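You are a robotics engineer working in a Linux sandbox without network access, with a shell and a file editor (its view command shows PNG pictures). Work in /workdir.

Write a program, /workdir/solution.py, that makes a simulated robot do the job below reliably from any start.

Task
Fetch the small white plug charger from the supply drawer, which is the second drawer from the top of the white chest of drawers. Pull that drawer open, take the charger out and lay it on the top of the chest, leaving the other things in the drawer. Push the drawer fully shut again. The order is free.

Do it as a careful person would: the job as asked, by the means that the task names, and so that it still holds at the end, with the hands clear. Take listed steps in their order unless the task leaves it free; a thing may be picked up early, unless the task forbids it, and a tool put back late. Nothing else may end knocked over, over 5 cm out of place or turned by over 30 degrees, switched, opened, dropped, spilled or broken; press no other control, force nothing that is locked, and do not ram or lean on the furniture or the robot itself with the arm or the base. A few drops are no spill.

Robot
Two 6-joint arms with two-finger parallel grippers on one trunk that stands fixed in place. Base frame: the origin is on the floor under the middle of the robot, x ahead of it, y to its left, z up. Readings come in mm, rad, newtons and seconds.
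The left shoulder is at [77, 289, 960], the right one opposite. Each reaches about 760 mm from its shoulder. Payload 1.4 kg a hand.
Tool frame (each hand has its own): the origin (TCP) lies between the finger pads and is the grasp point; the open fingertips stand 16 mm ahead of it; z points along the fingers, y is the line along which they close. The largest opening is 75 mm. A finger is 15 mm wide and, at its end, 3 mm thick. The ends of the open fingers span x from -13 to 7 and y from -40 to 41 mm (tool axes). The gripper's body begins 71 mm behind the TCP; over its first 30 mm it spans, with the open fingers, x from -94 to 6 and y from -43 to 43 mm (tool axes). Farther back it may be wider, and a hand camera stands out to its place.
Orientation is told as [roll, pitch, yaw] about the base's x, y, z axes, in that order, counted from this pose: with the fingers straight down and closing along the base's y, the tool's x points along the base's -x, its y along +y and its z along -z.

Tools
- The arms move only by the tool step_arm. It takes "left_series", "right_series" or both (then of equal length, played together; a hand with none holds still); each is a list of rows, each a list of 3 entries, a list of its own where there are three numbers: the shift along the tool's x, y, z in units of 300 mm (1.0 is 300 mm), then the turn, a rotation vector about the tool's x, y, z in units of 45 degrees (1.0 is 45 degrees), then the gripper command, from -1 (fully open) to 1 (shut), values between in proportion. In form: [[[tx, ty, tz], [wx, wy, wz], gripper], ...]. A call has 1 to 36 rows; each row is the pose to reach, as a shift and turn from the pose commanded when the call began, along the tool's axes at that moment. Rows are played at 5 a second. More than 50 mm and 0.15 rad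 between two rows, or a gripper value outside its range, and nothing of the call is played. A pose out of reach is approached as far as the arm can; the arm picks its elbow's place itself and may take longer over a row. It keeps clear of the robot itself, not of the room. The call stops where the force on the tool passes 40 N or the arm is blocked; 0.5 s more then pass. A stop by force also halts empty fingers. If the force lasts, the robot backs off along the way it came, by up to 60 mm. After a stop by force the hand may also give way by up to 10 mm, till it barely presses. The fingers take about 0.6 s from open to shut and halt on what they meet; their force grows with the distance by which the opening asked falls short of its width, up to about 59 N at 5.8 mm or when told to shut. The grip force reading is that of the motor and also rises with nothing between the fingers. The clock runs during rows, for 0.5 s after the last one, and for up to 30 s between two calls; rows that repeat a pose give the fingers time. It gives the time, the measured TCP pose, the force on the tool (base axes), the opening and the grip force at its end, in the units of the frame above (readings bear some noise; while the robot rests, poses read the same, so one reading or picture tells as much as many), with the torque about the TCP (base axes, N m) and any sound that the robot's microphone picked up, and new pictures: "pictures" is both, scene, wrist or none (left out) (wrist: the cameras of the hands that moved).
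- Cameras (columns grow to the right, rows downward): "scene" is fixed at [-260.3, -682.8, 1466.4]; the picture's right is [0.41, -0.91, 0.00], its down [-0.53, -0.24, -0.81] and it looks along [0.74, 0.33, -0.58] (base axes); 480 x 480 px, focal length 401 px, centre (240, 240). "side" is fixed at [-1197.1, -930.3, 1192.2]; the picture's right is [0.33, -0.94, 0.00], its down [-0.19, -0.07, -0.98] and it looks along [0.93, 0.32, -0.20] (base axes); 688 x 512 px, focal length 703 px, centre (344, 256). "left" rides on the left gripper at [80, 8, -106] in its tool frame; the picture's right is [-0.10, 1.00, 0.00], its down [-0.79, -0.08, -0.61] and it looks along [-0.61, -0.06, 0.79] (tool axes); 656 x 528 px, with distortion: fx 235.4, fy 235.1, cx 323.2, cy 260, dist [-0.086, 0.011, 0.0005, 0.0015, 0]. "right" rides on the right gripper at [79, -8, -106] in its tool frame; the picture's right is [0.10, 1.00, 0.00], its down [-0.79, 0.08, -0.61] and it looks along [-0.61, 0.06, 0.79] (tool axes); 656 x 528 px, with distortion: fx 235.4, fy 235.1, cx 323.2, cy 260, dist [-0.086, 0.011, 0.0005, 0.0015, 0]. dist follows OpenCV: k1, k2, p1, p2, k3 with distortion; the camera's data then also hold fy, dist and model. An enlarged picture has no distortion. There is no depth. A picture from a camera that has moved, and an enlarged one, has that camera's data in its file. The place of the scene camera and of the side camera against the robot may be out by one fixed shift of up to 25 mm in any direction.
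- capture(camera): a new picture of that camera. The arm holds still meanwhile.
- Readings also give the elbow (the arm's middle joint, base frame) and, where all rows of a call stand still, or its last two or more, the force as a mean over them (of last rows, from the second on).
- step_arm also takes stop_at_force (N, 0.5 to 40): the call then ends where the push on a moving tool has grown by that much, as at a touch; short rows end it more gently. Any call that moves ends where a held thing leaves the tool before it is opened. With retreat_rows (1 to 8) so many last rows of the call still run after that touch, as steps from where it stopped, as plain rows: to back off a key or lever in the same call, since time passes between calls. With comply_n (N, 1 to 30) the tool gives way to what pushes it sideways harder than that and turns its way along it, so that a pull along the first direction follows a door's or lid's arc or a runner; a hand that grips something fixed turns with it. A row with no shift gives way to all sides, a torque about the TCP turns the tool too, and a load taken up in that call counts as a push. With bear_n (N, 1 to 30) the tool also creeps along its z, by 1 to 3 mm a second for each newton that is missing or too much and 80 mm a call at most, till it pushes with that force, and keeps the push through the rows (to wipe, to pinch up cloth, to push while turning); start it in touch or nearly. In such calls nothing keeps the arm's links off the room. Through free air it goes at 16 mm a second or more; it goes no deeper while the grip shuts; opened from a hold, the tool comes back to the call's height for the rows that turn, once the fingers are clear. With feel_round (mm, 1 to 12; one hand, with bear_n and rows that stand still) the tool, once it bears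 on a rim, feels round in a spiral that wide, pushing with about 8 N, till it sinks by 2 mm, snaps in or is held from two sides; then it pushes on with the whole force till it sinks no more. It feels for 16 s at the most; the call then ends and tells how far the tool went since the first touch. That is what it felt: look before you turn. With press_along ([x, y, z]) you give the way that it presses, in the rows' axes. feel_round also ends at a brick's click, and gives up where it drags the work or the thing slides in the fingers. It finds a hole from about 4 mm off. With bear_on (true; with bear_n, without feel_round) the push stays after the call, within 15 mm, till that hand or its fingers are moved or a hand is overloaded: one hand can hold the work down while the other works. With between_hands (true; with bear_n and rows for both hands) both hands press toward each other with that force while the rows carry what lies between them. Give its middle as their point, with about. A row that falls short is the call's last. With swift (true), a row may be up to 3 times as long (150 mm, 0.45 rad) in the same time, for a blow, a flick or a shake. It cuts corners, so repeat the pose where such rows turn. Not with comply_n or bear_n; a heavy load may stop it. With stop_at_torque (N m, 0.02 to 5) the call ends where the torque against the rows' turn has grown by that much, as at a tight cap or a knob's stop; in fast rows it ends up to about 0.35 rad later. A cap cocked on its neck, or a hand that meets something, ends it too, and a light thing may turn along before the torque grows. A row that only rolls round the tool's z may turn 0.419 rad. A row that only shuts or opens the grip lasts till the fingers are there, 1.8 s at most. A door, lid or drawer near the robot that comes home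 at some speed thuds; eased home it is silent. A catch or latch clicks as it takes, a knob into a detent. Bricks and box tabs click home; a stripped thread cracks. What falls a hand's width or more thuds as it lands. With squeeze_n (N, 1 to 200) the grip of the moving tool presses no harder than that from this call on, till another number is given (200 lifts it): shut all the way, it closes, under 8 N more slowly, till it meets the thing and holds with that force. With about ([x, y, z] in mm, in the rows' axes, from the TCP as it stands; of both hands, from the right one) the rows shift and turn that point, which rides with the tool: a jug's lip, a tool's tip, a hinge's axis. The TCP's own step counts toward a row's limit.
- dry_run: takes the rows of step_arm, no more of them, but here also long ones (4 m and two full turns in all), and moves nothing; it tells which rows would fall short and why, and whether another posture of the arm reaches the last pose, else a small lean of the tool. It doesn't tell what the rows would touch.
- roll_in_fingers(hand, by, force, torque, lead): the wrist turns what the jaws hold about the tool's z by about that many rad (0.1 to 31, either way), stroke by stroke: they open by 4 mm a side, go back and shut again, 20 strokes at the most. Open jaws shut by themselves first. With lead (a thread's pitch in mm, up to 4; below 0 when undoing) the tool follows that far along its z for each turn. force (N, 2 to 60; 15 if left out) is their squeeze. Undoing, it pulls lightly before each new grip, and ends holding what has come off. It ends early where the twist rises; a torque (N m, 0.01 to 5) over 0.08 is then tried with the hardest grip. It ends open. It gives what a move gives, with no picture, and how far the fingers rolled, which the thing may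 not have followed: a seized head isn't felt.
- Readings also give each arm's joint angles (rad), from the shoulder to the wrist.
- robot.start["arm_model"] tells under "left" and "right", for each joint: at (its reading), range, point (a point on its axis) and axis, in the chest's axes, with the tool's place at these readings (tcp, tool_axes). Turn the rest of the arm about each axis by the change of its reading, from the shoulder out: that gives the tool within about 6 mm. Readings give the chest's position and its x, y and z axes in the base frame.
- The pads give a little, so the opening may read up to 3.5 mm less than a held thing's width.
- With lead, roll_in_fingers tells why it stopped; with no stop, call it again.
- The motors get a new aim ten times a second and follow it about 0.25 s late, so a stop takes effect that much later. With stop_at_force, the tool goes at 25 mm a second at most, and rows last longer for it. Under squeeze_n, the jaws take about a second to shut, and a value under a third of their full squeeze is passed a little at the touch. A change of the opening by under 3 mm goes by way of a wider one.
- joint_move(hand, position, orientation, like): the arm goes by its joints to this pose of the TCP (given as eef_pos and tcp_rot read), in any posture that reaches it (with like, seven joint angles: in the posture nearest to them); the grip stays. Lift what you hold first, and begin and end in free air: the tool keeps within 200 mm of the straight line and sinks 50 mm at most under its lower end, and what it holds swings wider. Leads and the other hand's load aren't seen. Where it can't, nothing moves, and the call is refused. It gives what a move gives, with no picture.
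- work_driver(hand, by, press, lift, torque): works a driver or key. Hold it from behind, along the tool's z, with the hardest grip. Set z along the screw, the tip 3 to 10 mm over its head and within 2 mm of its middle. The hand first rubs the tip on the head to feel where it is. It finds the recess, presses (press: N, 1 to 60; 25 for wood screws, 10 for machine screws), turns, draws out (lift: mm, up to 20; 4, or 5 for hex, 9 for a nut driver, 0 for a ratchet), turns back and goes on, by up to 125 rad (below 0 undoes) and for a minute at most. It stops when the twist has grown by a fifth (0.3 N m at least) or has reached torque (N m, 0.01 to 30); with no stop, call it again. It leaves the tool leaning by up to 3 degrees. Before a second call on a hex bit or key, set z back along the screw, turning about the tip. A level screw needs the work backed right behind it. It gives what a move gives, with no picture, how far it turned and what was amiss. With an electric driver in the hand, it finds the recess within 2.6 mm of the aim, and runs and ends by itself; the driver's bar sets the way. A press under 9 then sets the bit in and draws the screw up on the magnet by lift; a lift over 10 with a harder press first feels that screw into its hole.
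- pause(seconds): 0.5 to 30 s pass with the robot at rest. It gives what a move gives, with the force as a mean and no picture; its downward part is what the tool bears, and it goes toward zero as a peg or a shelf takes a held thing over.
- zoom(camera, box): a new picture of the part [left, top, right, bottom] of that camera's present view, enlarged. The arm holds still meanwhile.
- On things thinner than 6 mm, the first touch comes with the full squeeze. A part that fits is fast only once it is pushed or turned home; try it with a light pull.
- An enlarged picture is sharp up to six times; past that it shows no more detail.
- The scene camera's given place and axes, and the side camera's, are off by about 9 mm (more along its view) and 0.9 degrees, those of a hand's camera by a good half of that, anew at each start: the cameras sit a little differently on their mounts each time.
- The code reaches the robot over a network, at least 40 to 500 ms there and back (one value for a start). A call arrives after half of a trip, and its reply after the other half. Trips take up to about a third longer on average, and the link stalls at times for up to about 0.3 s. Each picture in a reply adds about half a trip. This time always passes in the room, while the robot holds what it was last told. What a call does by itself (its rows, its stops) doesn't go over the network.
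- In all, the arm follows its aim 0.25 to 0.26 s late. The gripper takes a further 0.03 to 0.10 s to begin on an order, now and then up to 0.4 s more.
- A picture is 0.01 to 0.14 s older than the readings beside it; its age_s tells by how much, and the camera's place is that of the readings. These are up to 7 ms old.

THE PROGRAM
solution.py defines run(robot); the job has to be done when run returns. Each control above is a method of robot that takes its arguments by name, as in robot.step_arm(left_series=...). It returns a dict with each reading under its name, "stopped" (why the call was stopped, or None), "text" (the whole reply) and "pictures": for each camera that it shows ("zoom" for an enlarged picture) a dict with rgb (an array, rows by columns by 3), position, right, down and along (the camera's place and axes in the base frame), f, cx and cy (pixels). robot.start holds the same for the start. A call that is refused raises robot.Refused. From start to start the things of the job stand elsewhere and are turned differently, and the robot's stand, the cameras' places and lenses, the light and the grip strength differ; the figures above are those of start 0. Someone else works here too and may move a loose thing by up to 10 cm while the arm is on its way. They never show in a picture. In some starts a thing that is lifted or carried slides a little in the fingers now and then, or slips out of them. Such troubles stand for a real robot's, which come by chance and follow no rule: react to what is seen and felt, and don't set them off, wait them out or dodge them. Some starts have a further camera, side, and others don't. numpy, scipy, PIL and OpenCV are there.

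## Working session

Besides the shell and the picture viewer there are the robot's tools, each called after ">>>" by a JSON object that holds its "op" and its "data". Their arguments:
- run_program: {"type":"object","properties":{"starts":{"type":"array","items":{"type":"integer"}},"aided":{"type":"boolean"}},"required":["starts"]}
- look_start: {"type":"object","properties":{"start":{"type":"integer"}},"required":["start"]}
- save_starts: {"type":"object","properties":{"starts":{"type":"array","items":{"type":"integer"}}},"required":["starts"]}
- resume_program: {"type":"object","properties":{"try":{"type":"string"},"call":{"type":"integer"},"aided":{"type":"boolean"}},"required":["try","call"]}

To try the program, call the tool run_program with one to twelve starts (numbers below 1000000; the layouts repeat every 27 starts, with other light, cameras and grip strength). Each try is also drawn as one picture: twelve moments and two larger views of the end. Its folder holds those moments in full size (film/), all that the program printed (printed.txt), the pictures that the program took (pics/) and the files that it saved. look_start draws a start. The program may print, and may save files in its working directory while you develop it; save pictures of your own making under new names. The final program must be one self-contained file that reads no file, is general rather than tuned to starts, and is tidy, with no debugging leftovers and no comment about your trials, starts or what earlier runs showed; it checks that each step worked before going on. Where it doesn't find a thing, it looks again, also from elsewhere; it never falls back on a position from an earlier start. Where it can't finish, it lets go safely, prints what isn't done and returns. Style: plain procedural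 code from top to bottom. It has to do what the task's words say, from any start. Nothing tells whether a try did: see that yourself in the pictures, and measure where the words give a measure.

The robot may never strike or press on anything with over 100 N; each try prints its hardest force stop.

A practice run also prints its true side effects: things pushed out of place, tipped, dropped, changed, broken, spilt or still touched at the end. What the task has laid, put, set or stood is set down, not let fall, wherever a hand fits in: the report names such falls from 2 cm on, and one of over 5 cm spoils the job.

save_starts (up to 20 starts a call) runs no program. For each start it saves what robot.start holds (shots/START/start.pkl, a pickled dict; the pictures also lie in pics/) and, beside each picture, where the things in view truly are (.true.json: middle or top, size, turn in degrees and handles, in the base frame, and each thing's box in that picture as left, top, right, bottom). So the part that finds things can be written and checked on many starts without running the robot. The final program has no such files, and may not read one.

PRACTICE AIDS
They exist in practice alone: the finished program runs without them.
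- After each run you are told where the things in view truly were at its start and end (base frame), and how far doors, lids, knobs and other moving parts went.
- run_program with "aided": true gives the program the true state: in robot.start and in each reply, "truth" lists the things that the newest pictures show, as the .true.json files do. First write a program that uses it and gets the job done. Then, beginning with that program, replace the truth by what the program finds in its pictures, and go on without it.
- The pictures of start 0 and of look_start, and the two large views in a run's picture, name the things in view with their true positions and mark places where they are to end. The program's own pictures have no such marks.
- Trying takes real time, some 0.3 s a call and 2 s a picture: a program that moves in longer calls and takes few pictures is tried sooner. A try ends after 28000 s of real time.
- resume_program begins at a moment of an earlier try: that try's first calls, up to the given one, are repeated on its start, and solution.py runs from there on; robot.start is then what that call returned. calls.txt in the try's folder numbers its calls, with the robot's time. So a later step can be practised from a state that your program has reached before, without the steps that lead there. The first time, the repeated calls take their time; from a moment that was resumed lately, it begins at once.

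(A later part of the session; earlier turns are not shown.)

View /workdir/dev/m.png

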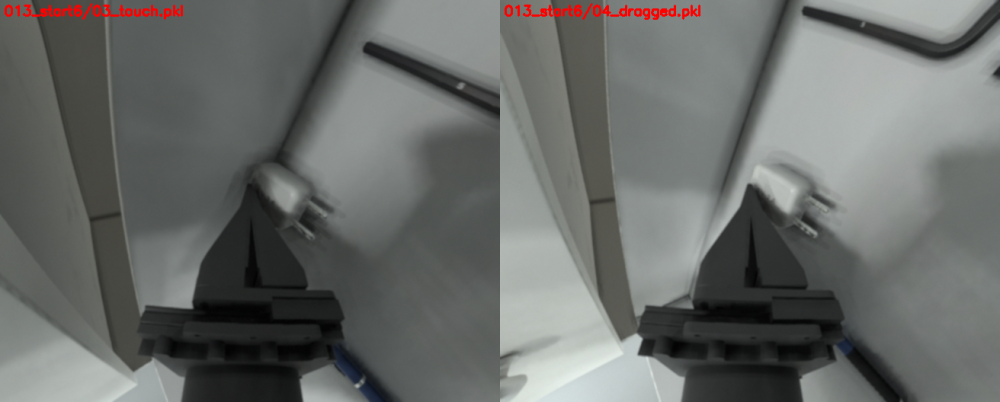

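```bash
cd /workdir/dev; ls; wc -l head.py p_*.py dbg.py; cat mk.sh; cat head.py; cat dbg.py
```

```text
b0.py
base0.py
c0.py
dbg.py
e1.py
e2.py
e3.py
e4.py
e5.py
e6.py
e7.py
emb.py
head.py
lg.sh
lib.py
m.png
m2.png
mk.sh
obs.pkl
ov.py
p_chest.py
p_find.py
p_kin.py
p_look.py
p_main.py
p_move.py
p_pick.py
p_see.py
p_vis.py
show.py
showp.py
state.py
t_blob.py
t_cal.py
t_cal2.py
t_feas.py
t_knob.py
t_rect.py
t_ref.py
t_rim.py
t_start.py
t_top.py
t_why.py
tu.py
vis0.py
    5 head.py
   28 p_chest.py
  284 p_find.py
  174 p_kin.py
   40 p_look.py
   40 p_main.py
  124 p_move.py
  271 p_pick.py
  153 p_see.py
  235 p_vis.py
   37 dbg.py
 1391 total
#!/bin/bash
cd /workdir/dev
cat head.py p_kin.py p_chest.py p_vis.py p_move.py p_find.py p_look.py p_see.py p_pick.py dbg.py > lib.py
cat lib.py "$@" > ../solution.py
import numpy as np, cv2
from scipy import ndimage as ndi
from scipy.optimize import least_squares
from scipy.spatial.distance import cdist
from scipy.spatial.transform import Rotation as Rot
import pickle
np.set_printoptions(precision=1,suppress=True,linewidth=190)
def NOTE(*a):
    a=[round(float(x),2) if isinstance(x,(float,np.floating)) else x for x in a]
    with open('log.txt','a') as f: print(' '.join(map(str,a)).replace('np.float64','').replace('array',''),file=f)
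def LOG(job,hand,poses):
    r=job['reading']; d=np.linalg.inv(poses[-1])@tool_pose(job,hand)
    extra=[l for l in r['text'].split('\n') if not l.startswith(('left','right','chest','time_s'))]
    P=tool_pose(job,hand) if job['chest'] is None else np.linalg.inv(job['chest'])@tool_pose(job,hand)
    NOTE(f"  {hand[0]} t{r['time_s']} n{len(poses)}",P[:3,3],'err',tool_pose(job,hand)[:3,3]-poses[-1][:3,3],round(np.degrees(apart(d,np.eye(4))[1]),1),'F',r[hand+'_wrist_force'],'gap',r[hand+'_finger_gap'],(r['stopped'] or '').replace('the force on the tool changed by as much as was asked','force').replace('; the commanded pose now lies on the row\'s line, as far along as the tool got','').replace('stopped in ',''),[e[:90] for e in extra if not e.startswith('stopped')] or '')
def keep(name,r): pickle.dump(r,open(name+'.pkl','wb'))
def TRUTH(job,name,key=None):
    for t in job['reading'].get('truth',[]):
        if t['name'].startswith(name): return t[key] if key else t
COUNT=[0]
def SAVE(job,hand,picture,tag,**more):
    import copy
    COUNT[0]+=1
    j={k:v for k,v in job.items() if k not in('robot','reading')}; j['reading']={k:v for k,v in job['reading'].items() if k!='pictures'}
    keep(f'{COUNT[0]:02d}_{tag}',dict(job=j,hand=hand,picture=picture,**more))
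def true_chest(r):
    for t in r.get('truth',[]):
        if t['name'].startswith('second white'):
            R=turn('z',np.pi/4); m=np.mean(t['handles'],0); m[2]=0
            return pose(m-R@[0,KNOB_OUT+t['now'],0],R)
def new_job(robot):
    job={'robot':robot,'reading':robot.start,'gap':{h:75. for h in HANDS},'opening':0.,'chest':None,'views':[],'on top':UNSEEN_TOP,
         'offsets':{h:np.zeros(6) for h in HANDS},'mount shifts':{h:[] for h in HANDS}}
    job['mount']={h:np.linalg.inv(read_pose(job,h))@camera_pose(robot.start['pictures'][h]) for h in HANDS}
    job['lens']={h:{k:v for k,v in robot.start['pictures'][h].items() if k!='rgb'} for h in HANDS}
    return job
def TRUE_CHARGER(job):
    t=TRUTH(job,'plug')
    if t and job.get('C') is not None:
        a=np.radians(t['yaw']-45); return apply(np.linalg.inv(job['C']),t['centre'])-9.5*np.array([np.cos(a),np.sin(a),0]),(t['yaw']-45+180)%360-180,t['tilt']
def resume(robot):
    job=pickle.loads(zlib.decompress(base64.b64decode(STATE))); job['robot']=robot; job['reading']=robot.start; return job
```

```bash
cd /workdir/dev; cat p_kin.py p_chest.py p_move.py
```

```text
# ---------------------------------------------------------------- the robot (mm, rad)

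HANDS = ("left", "right")
ARM_BASE = {"left": np.array([60.0, 300.0, 960.0]), "right": np.array([60.0, -300.0, 960.0])}
SHOULDER_OUT, UPPER_ARM, FOREARM, FOREARM_BEND, WRIST_LINK = 20.0, 264.0, 252.2, 0.2402, 74.0
WRIST_TO_TCP = np.array([44.0, 0.0, 166.3])
JOINT_LOW = np.array([-2.3, -1.536, 0.30, -1.536, -1.536, -2.059])
JOINT_HIGH = np.array([2.3, 2.059, 3.054, 1.536, 1.536, 2.059])
FINGERS_DOWN = np.diag([-1.0, 1.0, -1.0])
OPENING = 75.0
BEAM = np.array([[-75.0, -440.0, 797.0], [166.0, 440.0, 872.0]])
COLUMN_RADIUS, MAST_RADIUS = 88.0, 32.0
UP = np.array([0.0, 0.0, 1.0])
NO_SLACK = (0, 0, 0, 0, 0, 0)
OFFSET_SPREAD = np.radians([0.7, 0.8, 1.3, 3.0, 2.5, 3.0])


def unit(v):
    return v / np.maximum(np.linalg.norm(v, axis=-1, keepdims=True), 1e-12)


def grid_of(*axes):
    """All combinations of the values on the axes, one to a row."""
    return np.stack(np.meshgrid(*axes, indexing="ij"), -1).reshape(-1, len(axes)).astype(float)


def turn(axis, angle):
    """Rotation matrices about the x, y or z axis."""
    angle = np.asarray(angle, float)
    vectors = angle.reshape(-1, 1) * np.eye(3)["xyz".index(axis)]
    return Rot.from_rotvec(vectors).as_matrix().reshape(angle.shape + (3, 3))


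def pose(position, axes):
    """4 x 4 poses from positions and axes, broadcast against each other."""
    position, axes = np.asarray(position, float), np.asarray(axes, float)
    result = np.zeros(np.broadcast_shapes(position.shape[:-1], axes.shape[:-2]) + (4, 4))
    result[..., :3, :3], result[..., :3, 3], result[..., 3, 3] = axes, position, 1.0
    return result


def shifted(poses, shift):
    return pose(poses[..., :3, 3] + shift, poses[..., :3, :3])


def apply(frame, points):
    return np.asarray(points, float) @ frame[:3, :3].T + frame[:3, 3]


def between(a, b, shares):
    """Poses on the straight way from a to b."""
    shares = np.asarray(shares, float)[:, None]
    spin = Rot.from_matrix(a[:3, :3].T @ b[:3, :3]).as_rotvec()
    return pose(a[:3, 3] + shares * (b[:3, 3] - a[:3, 3]), a[:3, :3] @ Rot.from_rotvec(shares * spin).as_matrix())


def apart(a, b):
    """Distance and angle between two poses."""
    return np.linalg.norm(a[:3, 3] - b[:3, 3]), Rot.from_matrix(a[:3, :3].T @ b[:3, :3]).magnitude()


def joints_for(hand, poses):
    """Elbow-up joint angles for tool poses, and how much farther the arm could stretch."""
    axes = poses[..., :3, :3]
    wrist = poses[..., :3, 3] - axes @ WRIST_TO_TCP - ARM_BASE[hand]
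    heading = np.arctan2(wrist[..., 1], wrist[..., 0])
    local = turn("z", -heading) @ axes
    pitch = np.arctan2(local[..., 0, 2], local[..., 2, 2]) % (2 * np.pi)
    out = np.hypot(wrist[..., 0], wrist[..., 1]) - SHOULDER_OUT - WRIST_LINK * np.sin(pitch)
    up = wrist[..., 2] - WRIST_LINK * np.cos(pitch)
    span = np.hypot(out, up)
    bend = np.arccos(np.clip((span ** 2 - UPPER_ARM ** 2 - FOREARM ** 2) / (2 * UPPER_ARM * FOREARM), -1, 1))
    shoulder = np.arctan2(out, up) - np.arctan2(FOREARM * np.sin(bend), UPPER_ARM + FOREARM * np.cos(bend))
    elbow = bend + FOREARM_BEND
    joints = np.stack([heading, shoulder, elbow, pitch - shoulder - elbow,
                       -np.arcsin(np.clip(local[..., 1, 2], -1, 1)),
                       np.arctan2(local[..., 1, 0], local[..., 1, 1])], -1)
    return joints, UPPER_ARM + FOREARM - span


def arm_frames(hand, joints):
    """Poses of the upper arm, the forearm, the wrist link and the tool."""
    q = np.moveaxis(np.asarray(joints, float), -1, 0)
    heading = turn("z", q[0])
    upper = pose(ARM_BASE[hand] + heading[..., 0] * SHOULDER_OUT, heading @ turn("y", q[1]))
    fore = upper @ pose([0, 0, UPPER_ARM], turn("y", q[2]))
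    wrist = fore @ pose(FOREARM * np.array([-np.sin(FOREARM_BEND), 0, np.cos(FOREARM_BEND)]), turn("y", q[3]))
    tool = wrist @ pose([0, 0, WRIST_LINK], turn("x", q[4]) @ turn("z", q[5])) @ pose(WRIST_TO_TCP, np.eye(3))
    return upper, fore, wrist, tool


def arm_balls(hand, joints, gap):
    """Balls that cover the arm: centres, radii and parts (0 upper arm ... 3 gripper, 4 fingers, 5 their tips)."""
    g = gap / 2
    parts = [[(0, 0, z, 36) for z in (90, 135, 180, 225)] + [(0, 0, 264, 44)],
             [(-45, 0, 25, 36)] + [(-60, 0, z, 32) for z in (65, 105, 145, 185, 215)],
             [(0, 0, 0, 36), (0, 0, 35, 36), (-40, 0, 70, 37), (-62, 0, 72, 33)],
             [(-44, 0, z, 30) for z in (-110, -135, -160, -185)] + [(93, 0, -124, 23), (55, 0, -130, 8), (20, 0, -130, 8)]
             + [(x, y, -84, 13) for x in (-5, -44, -83) for y in (-31, 0, 31)] + [(-82, 0, -110, 15)],
             [(x, s * (g + y), z, r) for s in (-1, 1) for x, y, z, r in
              ((-3, 14, -64, 11), (-44, 14, -62, 11), (-85, 14, -64, 10), (0, 8, -38, 7), (-50, 7, -38, 7))],
             [(x, s * (g + y), z, r) for s in (-1, 1) for x, y, z, r in
              ((3, 4, -14, 4), (-32, 4, -14, 4), (4, 2, 13, 3), (-9, 2, 13, 3))]]
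    frames = arm_frames(hand, joints)
    centres = []
    for index, balls in enumerate(parts):
        frame = frames[min(index, 3)]
        centres.append(np.array(balls, float)[:, :3] @ np.swapaxes(frame[..., :3, :3], -1, -2) + frame[..., None, :3, 3])
    radii = np.array([ball[3] for balls in parts for ball in balls], float)
    return np.concatenate(centres, -2), radii, np.repeat(np.arange(len(parts)), [len(balls) for balls in parts])


def box_distance(points, box):
    outside = np.maximum(box[0] - points, points - box[1])
    return np.linalg.norm(np.maximum(outside, 0), axis=-1) + np.minimum(outside.max(-1), 0)


def clearance(hand, joints, gap, room, slack=NO_SLACK):
    """Least distance of the arm from the room and from the robot itself; slack is added to it part by part."""
    centres, radii, part = arm_balls(hand, joints, gap)
    free = box_distance(centres, BEAM)
    post = np.where(centres[..., 2] < BEAM[0, 2], COLUMN_RADIUS, MAST_RADIUS)
    free = np.minimum(free, np.hypot(centres[..., 0], centres[..., 1]) - post)
    in_chest = apply(np.linalg.inv(room["chest"]), centres)
    for box in room["boxes"]:
        free = np.minimum(free, box_distance(in_chest, box) + np.array(slack)[part])
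    if len(room["other arm"]):
        others = room["other arm"]
        squares = (centres ** 2).sum(-1)[..., None] - 2 * centres @ others[:, :3].T + (others[:, :3] ** 2).sum(-1)
        free = np.minimum(free, (np.sqrt(np.maximum(squares, 0)) - others[:, 3]).min(-1) - 15)
    own = [(centres[..., i:i + 1, :], radii[i]) for i in np.flatnonzero(part == 0)[:3]]
    for centre, radius in own + [(ARM_BASE[hand] - [0, 0, z], 45) for z in (0, 55)]:
        free = np.where(part >= 3, np.minimum(free, np.linalg.norm(centres - centre, axis=-1) - radius), free)
    return (free - radii).min(-1)


def joint_margin(joints):
    return np.minimum(joints - JOINT_LOW, JOINT_HIGH - joints).min(-1)


def ease(hand, poses, gap, room, slack=NO_SLACK):
    """How much room tool poses leave, in mm: the least of clearance, spare reach and spare joint travel."""
    joints, spare = joints_for(hand, poses.reshape(-1, 4, 4))
    result = np.minimum(spare, joint_margin(joints - room["offsets"]) * 160)
    possible = np.flatnonzero(result > 0)
    for chunk in np.array_split(possible, len(possible) // 2000 + 1) if len(possible) else []:
        result[chunk] = np.minimum(result[chunk], clearance(hand, joints[chunk], gap, room, slack))
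    return result.reshape(poses.shape[:-2])


def find_path(hand, start, goal, gap, room):
    """Joint angles along a short clear way from start to goal, with a detour if need be; None if there is none."""
    shares = np.linspace(0, 1, 15)[:, None]
    random = np.random.default_rng(1)
    spread = random.uniform(0.05, 0.7, (1500, 1)) * [0.7, 1, 1, 1, 0.6, 0.6]
    vias = (start + goal) / 2 + np.vstack([np.zeros(6), random.normal(size=(1500, 6)) * spread])
    vias = vias[(joint_margin(vias - room["offsets"]) > 0.08) | (np.arange(len(vias)) == 0)]
    vias = vias[clearance(hand, vias, gap, room) > 5]
    paths = np.concatenate([start + shares * (vias[:, None] - start),
                            vias[:, None] + shares[1:] * (goal - vias[:, None])], 1)
    steps = np.linalg.norm(np.diff(arm_frames(hand, paths)[3][..., :3, 3], axis=1), axis=-1)
    order = np.argsort(steps.sum(1) + 100 * np.abs(np.diff(paths, axis=1)).max(-1).sum(1))
    at_start, at_goal = clearance(hand, np.array([start, goal]), gap, room)
    best, best_lack = None, -20.0
    for chunk in np.array_split(order, len(order) // 40 + 1) if len(order) else []:
        gone = np.c_[np.zeros(len(chunk)), steps[chunk].cumsum(1)]
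        wanted = np.minimum(35, np.minimum(at_start + 0.25 * gone, at_goal + 0.25 * (gone[:, -1:] - gone)) - 1)
        free = clearance(hand, paths[chunk], gap, room)
        lack = np.where(free < np.minimum(wanted, 8), -99, free - wanted).min(1)
        if lack.max() >= 0:
            return paths[chunk[np.argmax(lack >= 0)]]
        if lack.max() > best_lack + 2:
            best, best_lack = paths[chunk[lack.argmax()]], lack.max()
    return best
# ---------------------------------------------------------------- the furniture (mm)
# Chest frame: origin on the floor under the middle of the drawer fronts,
# x along the fronts, y out of them, z up.

HALF_WIDTH, CHEST_DEPTH, TOP_HEIGHT, TOP_UNDERSIDE, TOP_OVERHANG = 436.0, 432.0, 820.0, 795.0, 8.0
SEAM_HEIGHTS = (634.0, 458.0, 268.0)
KNOB_HEIGHTS, KNOB_OFFSET, KNOB_OUT, KNOB_RADIUS = (715.0, 547.0, 366.0, 172.0), 227.0, 24.0, 16.0
DRAWER_TRAVEL, DRAWER_FLOOR, FRONT_THICKNESS, DRAWER_HALF_WIDTH, DRAWER_DEPTH = 343.0, 493.0, 35.0, 390.0, 378.0
CHARGER, CHARGER_ROUNDING, PRONG_LENGTH, PRONG_OFFSET = np.array([43.0, 36.0, 24.0]), 5.5, 19.0, 9.5
UNSEEN_TOP = [[(-HALF_WIDTH, -CHEST_DEPTH, TOP_HEIGHT), (HALF_WIDTH, -60, TOP_HEIGHT + 230)]]


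def chest_boxes(opening, things):
    """Boxes that the arms keep out of, with the supply drawer out by the given distance."""
    w, far, front = HALF_WIDTH + 8, 2000.0, opening - FRONT_THICKNESS
    low, high = SEAM_HEIGHTS[1], SEAM_HEIGHTS[0]
    boxes = [[(-w, -CHEST_DEPTH, high), (w, 0, TOP_HEIGHT)], [(-w, -CHEST_DEPTH, 0), (w, 0, low)],
             [(-w, -CHEST_DEPTH, TOP_UNDERSIDE), (w, TOP_OVERHANG, TOP_HEIGHT)],
             [(-w, front, low), (w, opening, high)], [(-w, -CHEST_DEPTH, low), (w, front, DRAWER_FLOOR)],
             [(-w, -CHEST_DEPTH, low), (-DRAWER_HALF_WIDTH, front, high)],
             [(DRAWER_HALF_WIDTH, -CHEST_DEPTH, low), (w, front, high)],
             [(-w, -CHEST_DEPTH, low), (w, opening - DRAWER_DEPTH, high)],
             [(w + 40, -far, 0), (far, far, far)], [(-far, -far, 0), (far, -CHEST_DEPTH, far)]]
    for x in (-KNOB_OFFSET, KNOB_OFFSET):
        for row, z in enumerate(KNOB_HEIGHTS[:3]):
            y = opening if row == 1 else 0.0
            boxes.append([(x - 15, y, z - 15), (x + 15, y + KNOB_OUT + 7, z + 15)])
    return np.array(boxes + list(things), float)
# ---------------------------------------------------------------- moving


def read_pose(job, hand):
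    """The tool's pose as the motors tell it."""
    reading = job["reading"]
    return pose(reading[hand + "_eef_pos"], Rot.from_euler("xyz", reading[hand + "_tcp_rot"]).as_matrix() @ FINGERS_DOWN)


def with_offsets(hand, poses, offsets):
    return arm_frames(hand, joints_for(hand, poses)[0] + offsets)[3]


def tool_pose(job, hand):
    """The tool's pose, corrected for the joint offsets that the pictures have shown."""
    return with_offsets(hand, read_pose(job, hand), job["offsets"][hand])


def other(hand):
    return HANDS[1 - HANDS.index(hand)]


def parked(job, hand):
    """Joint angles that fold the arm up over its base, turned outward as far as there is room."""
    outward = 1 if hand == "left" else -1
    joints = np.array([[outward * heading, -0.4, 1.95, 1.3, 0, 0] for heading in np.arange(0.6, -0.9, -0.15)])
    room = {"chest": job["chest"], "other arm": [], "boxes": chest_boxes(job["opening"], UNSEEN_TOP)}
    return joints[np.minimum(clearance(hand, joints, OPENING, room), 45).argmax()]


def room_for(job, hand, opening=None, other_joints=None):
    """What the arm has to keep clear of; unless told otherwise, with the drawer as it is and the other arm parked."""
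    centres, radii, _ = arm_balls(other(hand), parked(job, other(hand)) if other_joints is None else other_joints, OPENING)
    return {"chest": job["chest"], "other arm": np.c_[centres, radii], "offsets": job["offsets"][hand],
            "boxes": chest_boxes(job["opening"] if opening is None else opening, job["on top"])}


def play(job, hand, poses, **options):
    """One call of step_arm through the given poses, with the opening that is set for the hand."""
    steps = np.linalg.inv(read_pose(job, hand)) @ with_offsets(hand, np.asarray(poses), -job["offsets"][hand])
    turns = Rot.from_matrix(steps[:, :3, :3]).as_rotvec() / (np.pi / 4)
    grip = 1 - 2 * job["gap"][hand] / OPENING
    rows = [[list(map(float, shift / 300)), list(map(float, spin)), grip] for shift, spin in zip(steps[:, :3, 3], turns)]
    job["reading"] = job["robot"].step_arm(**{hand + "_series": rows}, **options)
    LOG(job,hand,poses)
    return job["reading"]["stopped"]


def follow(job, hand, waypoints, step=35.0, **options):
    """Move through the waypoints, starting and ending gently. Returns why it was stopped, if it was."""
    waypoints = [tool_pose(job, hand)] + list(waypoints)
    legs = [apart(a, b) for a, b in zip(waypoints, waypoints[1:])]
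    marks = np.r_[0, np.cumsum([max(length / step, angle / 0.11, 1e-6) for length, angle in legs])]
    count = int(np.ceil(marks[-1])) + (2 if marks[-1] > 1 else 0)
    pace = np.minimum(np.minimum(np.arange(1, count + 1), np.arange(count, 0, -1)) / 3, 1)
    places = np.interp(pace.cumsum() / pace.sum() * marks[-1], marks, np.arange(len(marks)))
    index = np.minimum(places.astype(int), len(legs) - 1)
    poses = np.array([between(waypoints[i], waypoints[i + 1], [place - i])[0] for i, place in zip(index, places)])
    for part in np.array_split(poses, (len(poses) - 1) // 26 + 1):
        distance, angle = apart(tool_pose(job, hand), part[0])
        if distance > 42 or angle > 0.13:
            part = np.concatenate([between(tool_pose(job, hand), part[0], [0.34, 0.67]), part])
        stopped = play(job, hand, part, **options)
        if stopped or "out of reach" in job["reading"]["text"]:
            return stopped or "out of reach"
    return None


def move_clear(job, hand, target):
    """Bring the tool to the target along a clear way. True if it got there."""
    room = room_for(job, hand, other_joints=joints_for(other(hand), tool_pose(job, other(hand)))[0])
    for _ in range(3):
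        start, goal = joints_for(hand, np.array([tool_pose(job, hand), target]))[0]
        path = find_path(hand, start, goal, job["gap"][hand], room)
        if path is None:
            NOTE('NO PATH',hand); SAVE(job,hand,None,'nopath',target=target)
            return False
        follow(job, hand, arm_frames(hand, path[1:])[3])
        distance, angle = apart(tool_pose(job, hand), target)
        if distance < 20 and angle < 0.07:
            return True
    NOTE('NOT THERE',hand)
    return False


def park(job, hand):
    target = arm_frames(hand, parked(job, hand))[3]
    return apart(tool_pose(job, hand), target)[0] < 40 or move_clear(job, hand, target)


def travel(job, hand, target):
    """Park the other arm, and bring this one's tool to the target. True if it got there."""
    park(job, other(hand))
    return move_clear(job, hand, target)


def settle(job, hand, target, tolerance=3.0):
    """Work against the joints' friction until the tool is at a nearby target."""
    for _ in range(4):
        distance, angle = apart(tool_pose(job, hand), target)
        if distance < tolerance and angle < 0.03 or follow(job, hand, [target], step=15):
            break


def set_fingers(job, hand, gap, **options):
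    job["gap"][hand] = gap
    play(job, hand, [tool_pose(job, hand)] * 4, **options)
    return job["reading"][hand + "_finger_gap"]


def lower_to_touch(job, hand, expected):
    """Lower the tool in short steps until it stalls near the pose where a touch is expected."""
    settle(job, hand, shifted(expected, 16 * UP))
    for _ in range(6):
        above = tool_pose(job, hand)[2, 3] - expected[2, 3]
        follow(job, hand, [shifted(expected, (above - 7) * UP)], step=3.5)
        if above < 14 and tool_pose(job, hand)[2, 3] - expected[2, 3] > above - 3:
            break


def take_picture(job, hand):
    reply = job["robot"].capture(camera=hand)
    job['reading']['truth']=reply.get('truth',[])
    return reply["pictures"][hand]
```

```bash
cd /workdir/dev; cat p_pick.py p_main.py
```

```text
# ---------------------------------------------------------------- fetching the charger

PICK_SLACK = (0, 0, 0, 6, 8, 99)
PICK_STANDOFF, GRIP_PLAY = 60.0, 21.0
DRAG_STANDOFF = np.array([0.0, 15.0, 35.0])
PAD = np.array([-1.0, 0.0, 8.0])
SPANS = CHARGER + [PRONG_LENGTH, 0, 0]
TILTS = np.radians(np.arange(-24, 49, 6))


def area_of(job, level):
    """The drawer's floor or the chest's top: x and y from, x and y to."""
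    if level == TOP_HEIGHT:
        return -HALF_WIDTH, -300.0, HALF_WIDTH, 0.0
    return -DRAWER_HALF_WIDTH, job["opening"] - DRAWER_DEPTH, DRAWER_HALF_WIDTH, job["opening"] - FRONT_THICKNESS


def enlarged(job, hand, picture, view, place):
    """An enlarged picture of the surroundings of a place, and the pose of its camera; None if it is out of view."""
    pixels = project(picture, view, place + grid_of([-55, 55], [-55, 55], [0]))
    size = np.array(picture["rgb"].shape[1::-1])
    low, high = np.clip(pixels.min(0), 0, size), np.clip(pixels.max(0), 0, size)
    if (high - low).min() < 20:
        return None
    zoom = job["robot"].zoom(camera=hand, box=[int(value) for value in np.r_[low, high]])["pictures"]["zoom"]
    SAVE(job,hand,zoom,'zoom',full=picture,place=place)
    return zoom, view @ np.linalg.inv(camera_pose(picture)) @ camera_pose(zoom)


def look_for_charger(job, hand, level, expected=None):
    """Look for the charger on a level from where the hand is, first where it is expected."""
    picture = take_picture(job, hand)
    note_mount(job, hand, picture)
    SAVE(job,hand,picture,'look')
    view = in_chest(job, camera_now(job, hand))
    places = list(pale_blobs(picture, view, area_of(job, level), level)[:6])
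    for place in places if expected is None else [expected] + places:
        zoom = enlarged(job, hand, picture, view, place)
        charger = recognise_charger(*zoom, place, level) if zoom else None
        NOTE('charger',place,DEBUG.get('charger_score'),None if charger is None else (charger[:3,3],round(np.degrees(np.arctan2(charger[1,0],charger[0,0]))),round(half_height(charger))),TRUE_CHARGER(job))
        if charger is not None:
            return {"pose": charger, "level": level, "neighbours": neighbours(picture, view, charger)}
    return None


def search(job, level, near=None, looks=4):
    """Look over a level from one viewpoint after another, each chosen for what has not been seen well yet."""
    area = area_of(job, level)
    points = grid_of(np.linspace(area[0] + 40, area[2] - 40, 11), np.linspace(area[1] + 20, area[3] - 25, 7), [level + 12])
    weights = np.exp(-(points[:, 0] / 300) ** 2) if near is None else 1 / (1 + (((points - near)[:, :2] / 90) ** 2).sum(1)) ** 2
    for _ in range(looks):
        job["gap"] = dict.fromkeys(HANDS, OPENING)
        views = {hand: best_viewpoint(job, hand, points, weights) for hand in HANDS}
        hand = max(HANDS, key=lambda h: views[h][1])
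        if views[hand][0] is not None and travel(job, hand, views[hand][0]):
            found = look_for_charger(job, hand, level)
            if found:
                return found
        camera = in_chest(job, camera_now(job, hand))
        near_by = np.minimum((330 / np.linalg.norm(points - camera[:3, 3], axis=1)) ** 2, 0.9)
        weights = weights * (1 - near_by * in_sight(job, hand, camera[None], points)[0])
    return None


def ready_gap(axis):
    return min(SPANS[axis] + GRIP_PLAY, OPENING)


def hold_pose(charger, axis, spin, tilt, lean, height, short):
    """Tool poses that close along one of the charger's axes: spun about the vertical, tilted about that axis,
    leaning along it, with the lowest fingertip that high over the ground and that short of the charger's middle."""
    heading = np.arctan2(charger[1, axis], charger[0, axis]) - np.pi / 2
    axes = turn("z", heading + spin) @ turn("x", lean) @ turn("y", -np.asarray(tilt)) @ FINGERS_DOWN
    along = np.cross(UP, charger[:3, axis])
    place = charger[:3, 3] - axes @ PAD - (np.sign(axes[..., 2] @ along + 1e-6) * short)[..., None] * along
    place += (SPANS - CHARGER)[axis] / 2 * charger[:3, 0]
    tips = grid_of([-8, 7], np.array([-0.5, 0.5]) * ready_gap(axis), [16])
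    place[..., 2] = charger[2, 3] - CHARGER[2] / 2 + height - (axes[..., 2, :] @ tips.T).min(-1)
    return pose(place, axes)


def backed(poses, distance):
    return shifted(poses, -distance * poses[..., :3, 2])


def laying_options(job, hand, on_top):
    """Ways to set a thing down on the top: x, y, heading and tilt of the tool, and the room that each leaves."""
    options = grid_of(np.arange(-360, 361, 30), [-55, -70, -85], np.arange(-1.8, 1.81, 0.3), np.radians(np.arange(-24, 61, 6)))
    spots = np.c_[options[:, :2], np.full(len(options), TOP_HEIGHT + 22)]
    free = np.min([box_distance(spots, np.array(box)) for box in on_top], 0)
    options, spots, free = options[free > 30], spots[free > 30], free[free > 30]
    poses, room = pose(spots, facing(options[:, 2], options[:, 3])), room_for(dict(job, **{"on top": on_top}), hand)
    spare = [ease(hand, job["chest"] @ p, CHARGER[1] + GRIP_PLAY, room, PICK_SLACK) for p in (poses, backed(poses, PICK_STANDOFF))]
    return options, np.minimum(np.min(spare, 0), free - 20)


def plan_pick(job, hand, found, axis, tilts):
    """The grip along an axis of the charger, with one of the given tilts, that leaves this hand the most room."""
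    charger, gap = found["pose"], ready_gap(axis)
    if axis == 0:
        options = grid_of([0], [0, np.pi], tilts, [0], [4], [PRONG_OFFSET])
    else:
        options = grid_of(np.radians([0, -12, 12, -24, 24]), [0, np.pi], tilts, np.radians([0, -6, 6, -12, 12, -17, 17]), [4, 9], [0, 11])
    spin, flip, tilt, lean, height, short = options[options[:, 4] + 50 * np.abs(options[:, 3]) < 19].T
    grips, room = hold_pose(charger, axis, spin + flip, tilt, lean, height, short), room_for(job, hand)
    spare = np.min([ease(hand, job["chest"] @ backed(grips, d), gap, room, PICK_SLACK) for d in (0, PICK_STANDOFF)], 0)
    if not (spare > 11).any():
        return None
    fingers = [(x, side * (gap / 2 + y), z) for side in (-1, 1) for x, y, z in
               ((-8, -6, 16), (7, -6, 16), (-8, 3, 16), (7, 3, 16), (-22, 4, 1), (-36, 8, -14), (7, 8, -14), (-60, 12, -35))]
    points = np.array(fingers + [(93, 0, -124)]) @ np.swapaxes(grips[:, :3, :3], 1, 2) + grips[:, None, :3, 3]
    balls = np.vstack([found["neighbours"], [0, 0, 0, 0]])
    beside = (cdist(points.reshape(-1, 3), balls[:, :3]) - balls[:, 3]).min(1).reshape(len(grips), -1)
    spare = np.minimum(spare, beside[:, -1] - 15)
    if found["level"] == DRAWER_FLOOR:
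        spare = np.minimum(spare, 11 - box_distance(points[:, :-1, :2], np.reshape(area_of(job, DRAWER_FLOOR), (2, 2))).max(1))
    now = in_chest(job, tool_pose(job, hand))
    ready = ((np.linalg.norm(backed(grips, PICK_STANDOFF)[:, :3, 3] - now[:3, 3], axis=1) < 20)
             & (Rot.from_matrix(now[:3, :3].T @ grips[:, :3, :3]).magnitude() < 0.25))
    merit = (np.minimum(spare, 28) + 1.5 * np.minimum(beside.min(1), 6) + 6 * ready - 0.8 * height
             - 10 * np.abs(tilt - 0.3) - 25 * np.abs(spin) - 45 * np.abs(lean) - 0.4 * short - 20 * (axis == 0))
    k = np.where(spare > 11, merit, -np.inf).argmax()
    grip = (axis, spin[k] + flip[k], tilt[k], lean[k], height[k], short[k])
    return {"merit": merit[k], "hand": hand, "grip": grip, "ready": ready[k],'room':spare[k],'beside':beside[k].min()} if spare[k] > 11 else None


def closing_axes(charger):
    """The charger's own axes along which the fingers may take it."""
    return (1, 0) if abs(charger[2, 2]) > 0.7 else (2,)


def holding(job, hand):
    return job["reading"][hand + "_finger_gap"] > CHARGER[2] - 8


def has_moved(before, after):
    distance, angle = apart(before["pose"], after["pose"])
    return distance > 12 or angle > 0.2


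def layable_tilts(job, hand):
    """The tilts of a grip with which the hand could set the charger down at the front of an empty top."""
    options, room = laying_options(job, hand, [[(-HALF_WIDTH, -CHEST_DEPTH, TOP_HEIGHT), (HALF_WIDTH, -120, TOP_HEIGHT + 230)]])
    usable = options[(room > 15) & (np.abs(options[:, 0]) < 200), 3]
    return [tilt for tilt in TILTS if (np.abs(usable - tilt) < 0.33).any()]


def pick(job, found):
    """Close in on the charger by sight, grip it and lift it. Returns the hand, its tilt and its height; or None."""
    level, tilts, watched = found["level"], {hand: layable_tilts(job, hand) for hand in HANDS}, False
    for _ in range(6):
        plan = best_plan(plan_pick(job, hand, found, axis, tilts[hand])
                         for hand in HANDS if tilts[hand] for axis in closing_axes(found["pose"]))
        NOTE('pick plan',plan and {k:np.round(np.array(v,float),2).tolist() if k!='hand' else v for k,v in plan.items()})
        if plan is None:
            return None
        hand, axis = plan["hand"], plan["grip"][0]
        closing_in = watched and plan["ready"]
        job["gap"][hand] = ready_gap(axis) if closing_in else OPENING
        grip = job["chest"] @ hold_pose(found["pose"], *plan["grip"])
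        if closing_in:
            settle(job, hand, backed(grip, 34))
        elif not travel(job, hand, backed(grip, PICK_STANDOFF)):
            return None
        before, found = found, look_for_charger(job, hand, level, found["pose"][:3, 3])
        if found and closing_in and not has_moved(before, found):
            break
        if closing_in:
            follow(job, hand, [backed(grip, PICK_STANDOFF)], step=15)
        if found is None:
            return None
        if plan["grip"][2] > 0.45:
            found["neighbours"] = before["neighbours"]
        watched = True
    else:
        return None
    grip = job["chest"] @ hold_pose(found["pose"], *plan["grip"])
    for _ in range(3):
        follow(job, hand, [grip], step=5, stop_at_force=14)
        if apart(tool_pose(job, hand), grip)[0] < 4:
            break
    gap = set_fingers(job, hand, 0.0, squeeze_n=40)
    SAVE(job,hand,take_picture(job,hand),'gripped'); NOTE('gripped',gap,TRUE_CHARGER(job))
    height = tool_pose(job, hand)[2, 3] - (found["pose"][2, 3] - half_height(found["pose"]))
    if not CHARGER[axis] - 5 < gap < SPANS[axis] + 3:
        set_fingers(job, hand, ready_gap(axis))
    follow(job, hand, [shifted(backed(tool_pose(job, hand), PICK_STANDOFF), 10 * UP)], step=15)
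    if job["gap"][hand] > 0 or not holding(job, hand):
        return None
    return {"hand": hand, "tilt": plan["grip"][2], "height": height, "axis": axis}


def plan_drag(job, hand, found):
    """A touch on the charger's back with the shut fingertips, and a free way to draw it toward the drawer's middle."""
    middle, balls = found["pose"][:3, 3], np.vstack([found["neighbours"], [0, 0, 0, 0]])
    heading, length = grid_of(np.radians(np.arange(-180, 180, 15)), [35, 50, 65, 80, 100]).T
    moves = length[:, None] * np.c_[np.sin(heading), np.cos(heading), 0 * heading]
    body = apply(found["pose"], grid_of([-12, 12, 34], [-9, 9], [0]))
    points = body[:, :2] + (moves[:, None, :2] * np.linspace(0.15, 1, 9)[:, None])[:, :, None]
    beside = (cdist(points.reshape(-1, 2), balls[:, :2]) - balls[:, 3] - 10).min(1).reshape(points.shape[:3]).min(2)
    inside = -box_distance(points, np.reshape(area_of(job, DRAWER_FLOOR), (2, 2))).max((1, 2))
    goal = np.array([40, job["opening"] - DRAWER_DEPTH / 2, middle[2]])
    gain = (np.abs(middle - goal) - np.abs(middle + moves - goal)) @ [0.3, 1, 0]
    merit = np.minimum(gain, 60) + 2.5 * np.minimum(beside.min(1), 8) + np.minimum(beside[:, -1], 20) - length / 10
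    move = moves[np.where((inside > 0) & (gain > 15), merit, -np.inf).argmax()]
    heading, pitch, roll = grid_of(np.arange(-1.2, 1.21, 0.3), np.arange(0, 0.91, 0.15), np.arange(-1.8, 1.81, 0.3)).T
    axes = facing(heading, pitch) @ turn("z", roll)
    tips = axes @ SHUT_TIPS.T
    place = middle - 7 * unit(move) + UP * half_height(found["pose"])
    touches = pose(place - np.c_[tips[:, :2].mean(2), tips[:, 2].min(1)], axes)
    room = np.min([ease(hand, job["chest"] @ shifted(touches, shift), 0.0, room_for(job, hand), PICK_SLACK)
                   for shift in (0, move, DRAG_STANDOFF, move + DRAG_STANDOFF)], 0)
    merit = np.minimum(room, 35) - 20 * pitch
    if room[merit.argmax()] < 14:
        return None
    return {"merit": merit.max(), "hand": hand, "touch": touches[merit.argmax()], "move": move,'room':room[merit.argmax()],'o':(heading[merit.argmax()],pitch[merit.argmax()],roll[merit.argmax()])}


def drag(job, found):
    """Draw the charger out of a tight corner of the drawer with the fingertips. False if they can't get at it."""
    plan = best_plan(plan_drag(job, hand, found) for hand in HANDS)
    NOTE('drag',plan and {k:v for k,v in plan.items() if k!='touch'})
    if plan is None:
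        return False
    hand, to_base = plan["hand"], job["chest"][:3, :3]
    job["gap"][hand] = 0.0
    if travel(job, hand, job["chest"] @ shifted(plan["touch"], DRAG_STANDOFF)):
        lower_to_touch(job, hand, job["chest"] @ plan["touch"])
        now = tool_pose(job, hand)
        SAVE(job,hand,take_picture(job,hand),'touch'); NOTE(TRUE_CHARGER(job))
        follow(job, hand, [shifted(now, to_base @ plan["move"])], step=5, bear_n=3, press_along=list(map(float, -now[2, :3])))
        SAVE(job,hand,take_picture(job,hand),'dragged'); NOTE(TRUE_CHARGER(job))
        follow(job, hand, [shifted(tool_pose(job, hand), to_base @ DRAG_STANDOFF)], step=15)
    return True


def survey_top(job, hand):
    """Look over the chest's top and note where things stand on it."""
    points = grid_of(np.linspace(-150, 300, 7), np.linspace(-170, 0, 4), [TOP_HEIGHT + 5])
    viewpoint = best_viewpoint(job, hand, points, np.ones(len(points)))[0]
    if viewpoint is None or not travel(job, hand, viewpoint):
        return False
    picture = take_picture(job, hand)
    SAVE(job,hand,picture,'top')
    job["on top"] = things_on_top(picture, in_chest(job, camera_now(job, hand)))
    return True


def lay_down(job, held):
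    """Carry the charger to a free spot on the top, set it down by touch and let go. Returns the spot, or None."""
    hand = held["hand"]
    if not survey_top(job, hand) or not holding(job, hand):
        return None
    options, room = laying_options(job, hand, job["on top"])
    off_level = np.abs(options[:, 3] - held["tilt"])
    merit = np.minimum(room, 40) - 60 * off_level - 4 * np.abs(options[:, 2]) - np.abs(options[:, 0]) / 60 - np.abs(options[:, 1] + 70) / 5
    merit = np.where((room > 11) & (off_level < 0.45), merit, -np.inf)
    if not len(merit) or not np.isfinite(merit.max()):
        return None
    x, y, heading, tilt = options[merit.argmax()]
    NOTE('lay',options[merit.argmax()]*[1,1,57.3,57.3],room[merit.argmax()],held)
    down = job["chest"] @ pose([x, y, TOP_HEIGHT + held["height"] + 14 * abs(tilt - held["tilt"])], facing(heading, tilt))
    if not travel(job, hand, shifted(down, 36 * UP)) or not holding(job, hand):
        return None
    lower_to_touch(job, hand, down)
    NOTE('down at',tool_pose(job, hand)[2, 3] - down[2, 3]); SAVE(job,hand,take_picture(job,hand),'down'); NOTE(TRUE_CHARGER(job))
    if not holding(job, hand):
        return None
    set_fingers(job, hand, ready_gap(held["axis"]))
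    follow(job, hand, [shifted(backed(tool_pose(job, hand), PICK_STANDOFF), 10 * UP)], step=15)
    return np.array([x, y, TOP_HEIGHT + CHARGER[2] / 2])
# ---------------------------------------------------------------- the job


def fetch_charger(job):
    """Take the charger from the open drawer to the top, anew if it moves or slips. True once it is seen lying there."""
    levels, near = [DRAWER_FLOOR], None
    for _ in range(8):
        found = None
        for level in levels:
            found = found or search(job, level, near)
        if found is None:
            return False
        held, near = pick(job, found), found["pose"][:3, 3]
        if held is None:
            continue
        hand, spot = held["hand"], lay_down(job, held)
        if spot is not None:
            if look_for_charger(job, hand, TOP_HEIGHT, spot) or search(job, TOP_HEIGHT, spot, looks=2):
                return True
        near = in_chest(job, tool_pose(job, hand))[:3, 3]
        levels = [TOP_HEIGHT, DRAWER_FLOOR] if near[1] < 0 and near[2] > TOP_HEIGHT else [DRAWER_FLOOR, TOP_HEIGHT]
    return False


def run(robot):
    job = new_job(robot)
    job['C']=true_chest(robot.start)
    if not find_chest(job):
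        print("Not done: the chest of drawers was not found.")
        return
    for hand in ("right", "left"):
        survey(job, hand)
    if not open_drawer(job):
        print("Not done: the drawer could not be opened.")
    elif not fetch_charger(job):
        print("Not done: the charger is not on the top.")
    if job["opening"] > 0 and not shut_drawer(job):
        print("Not done: the drawer is not shut.")
    for hand in HANDS:
        park(job, hand)
```

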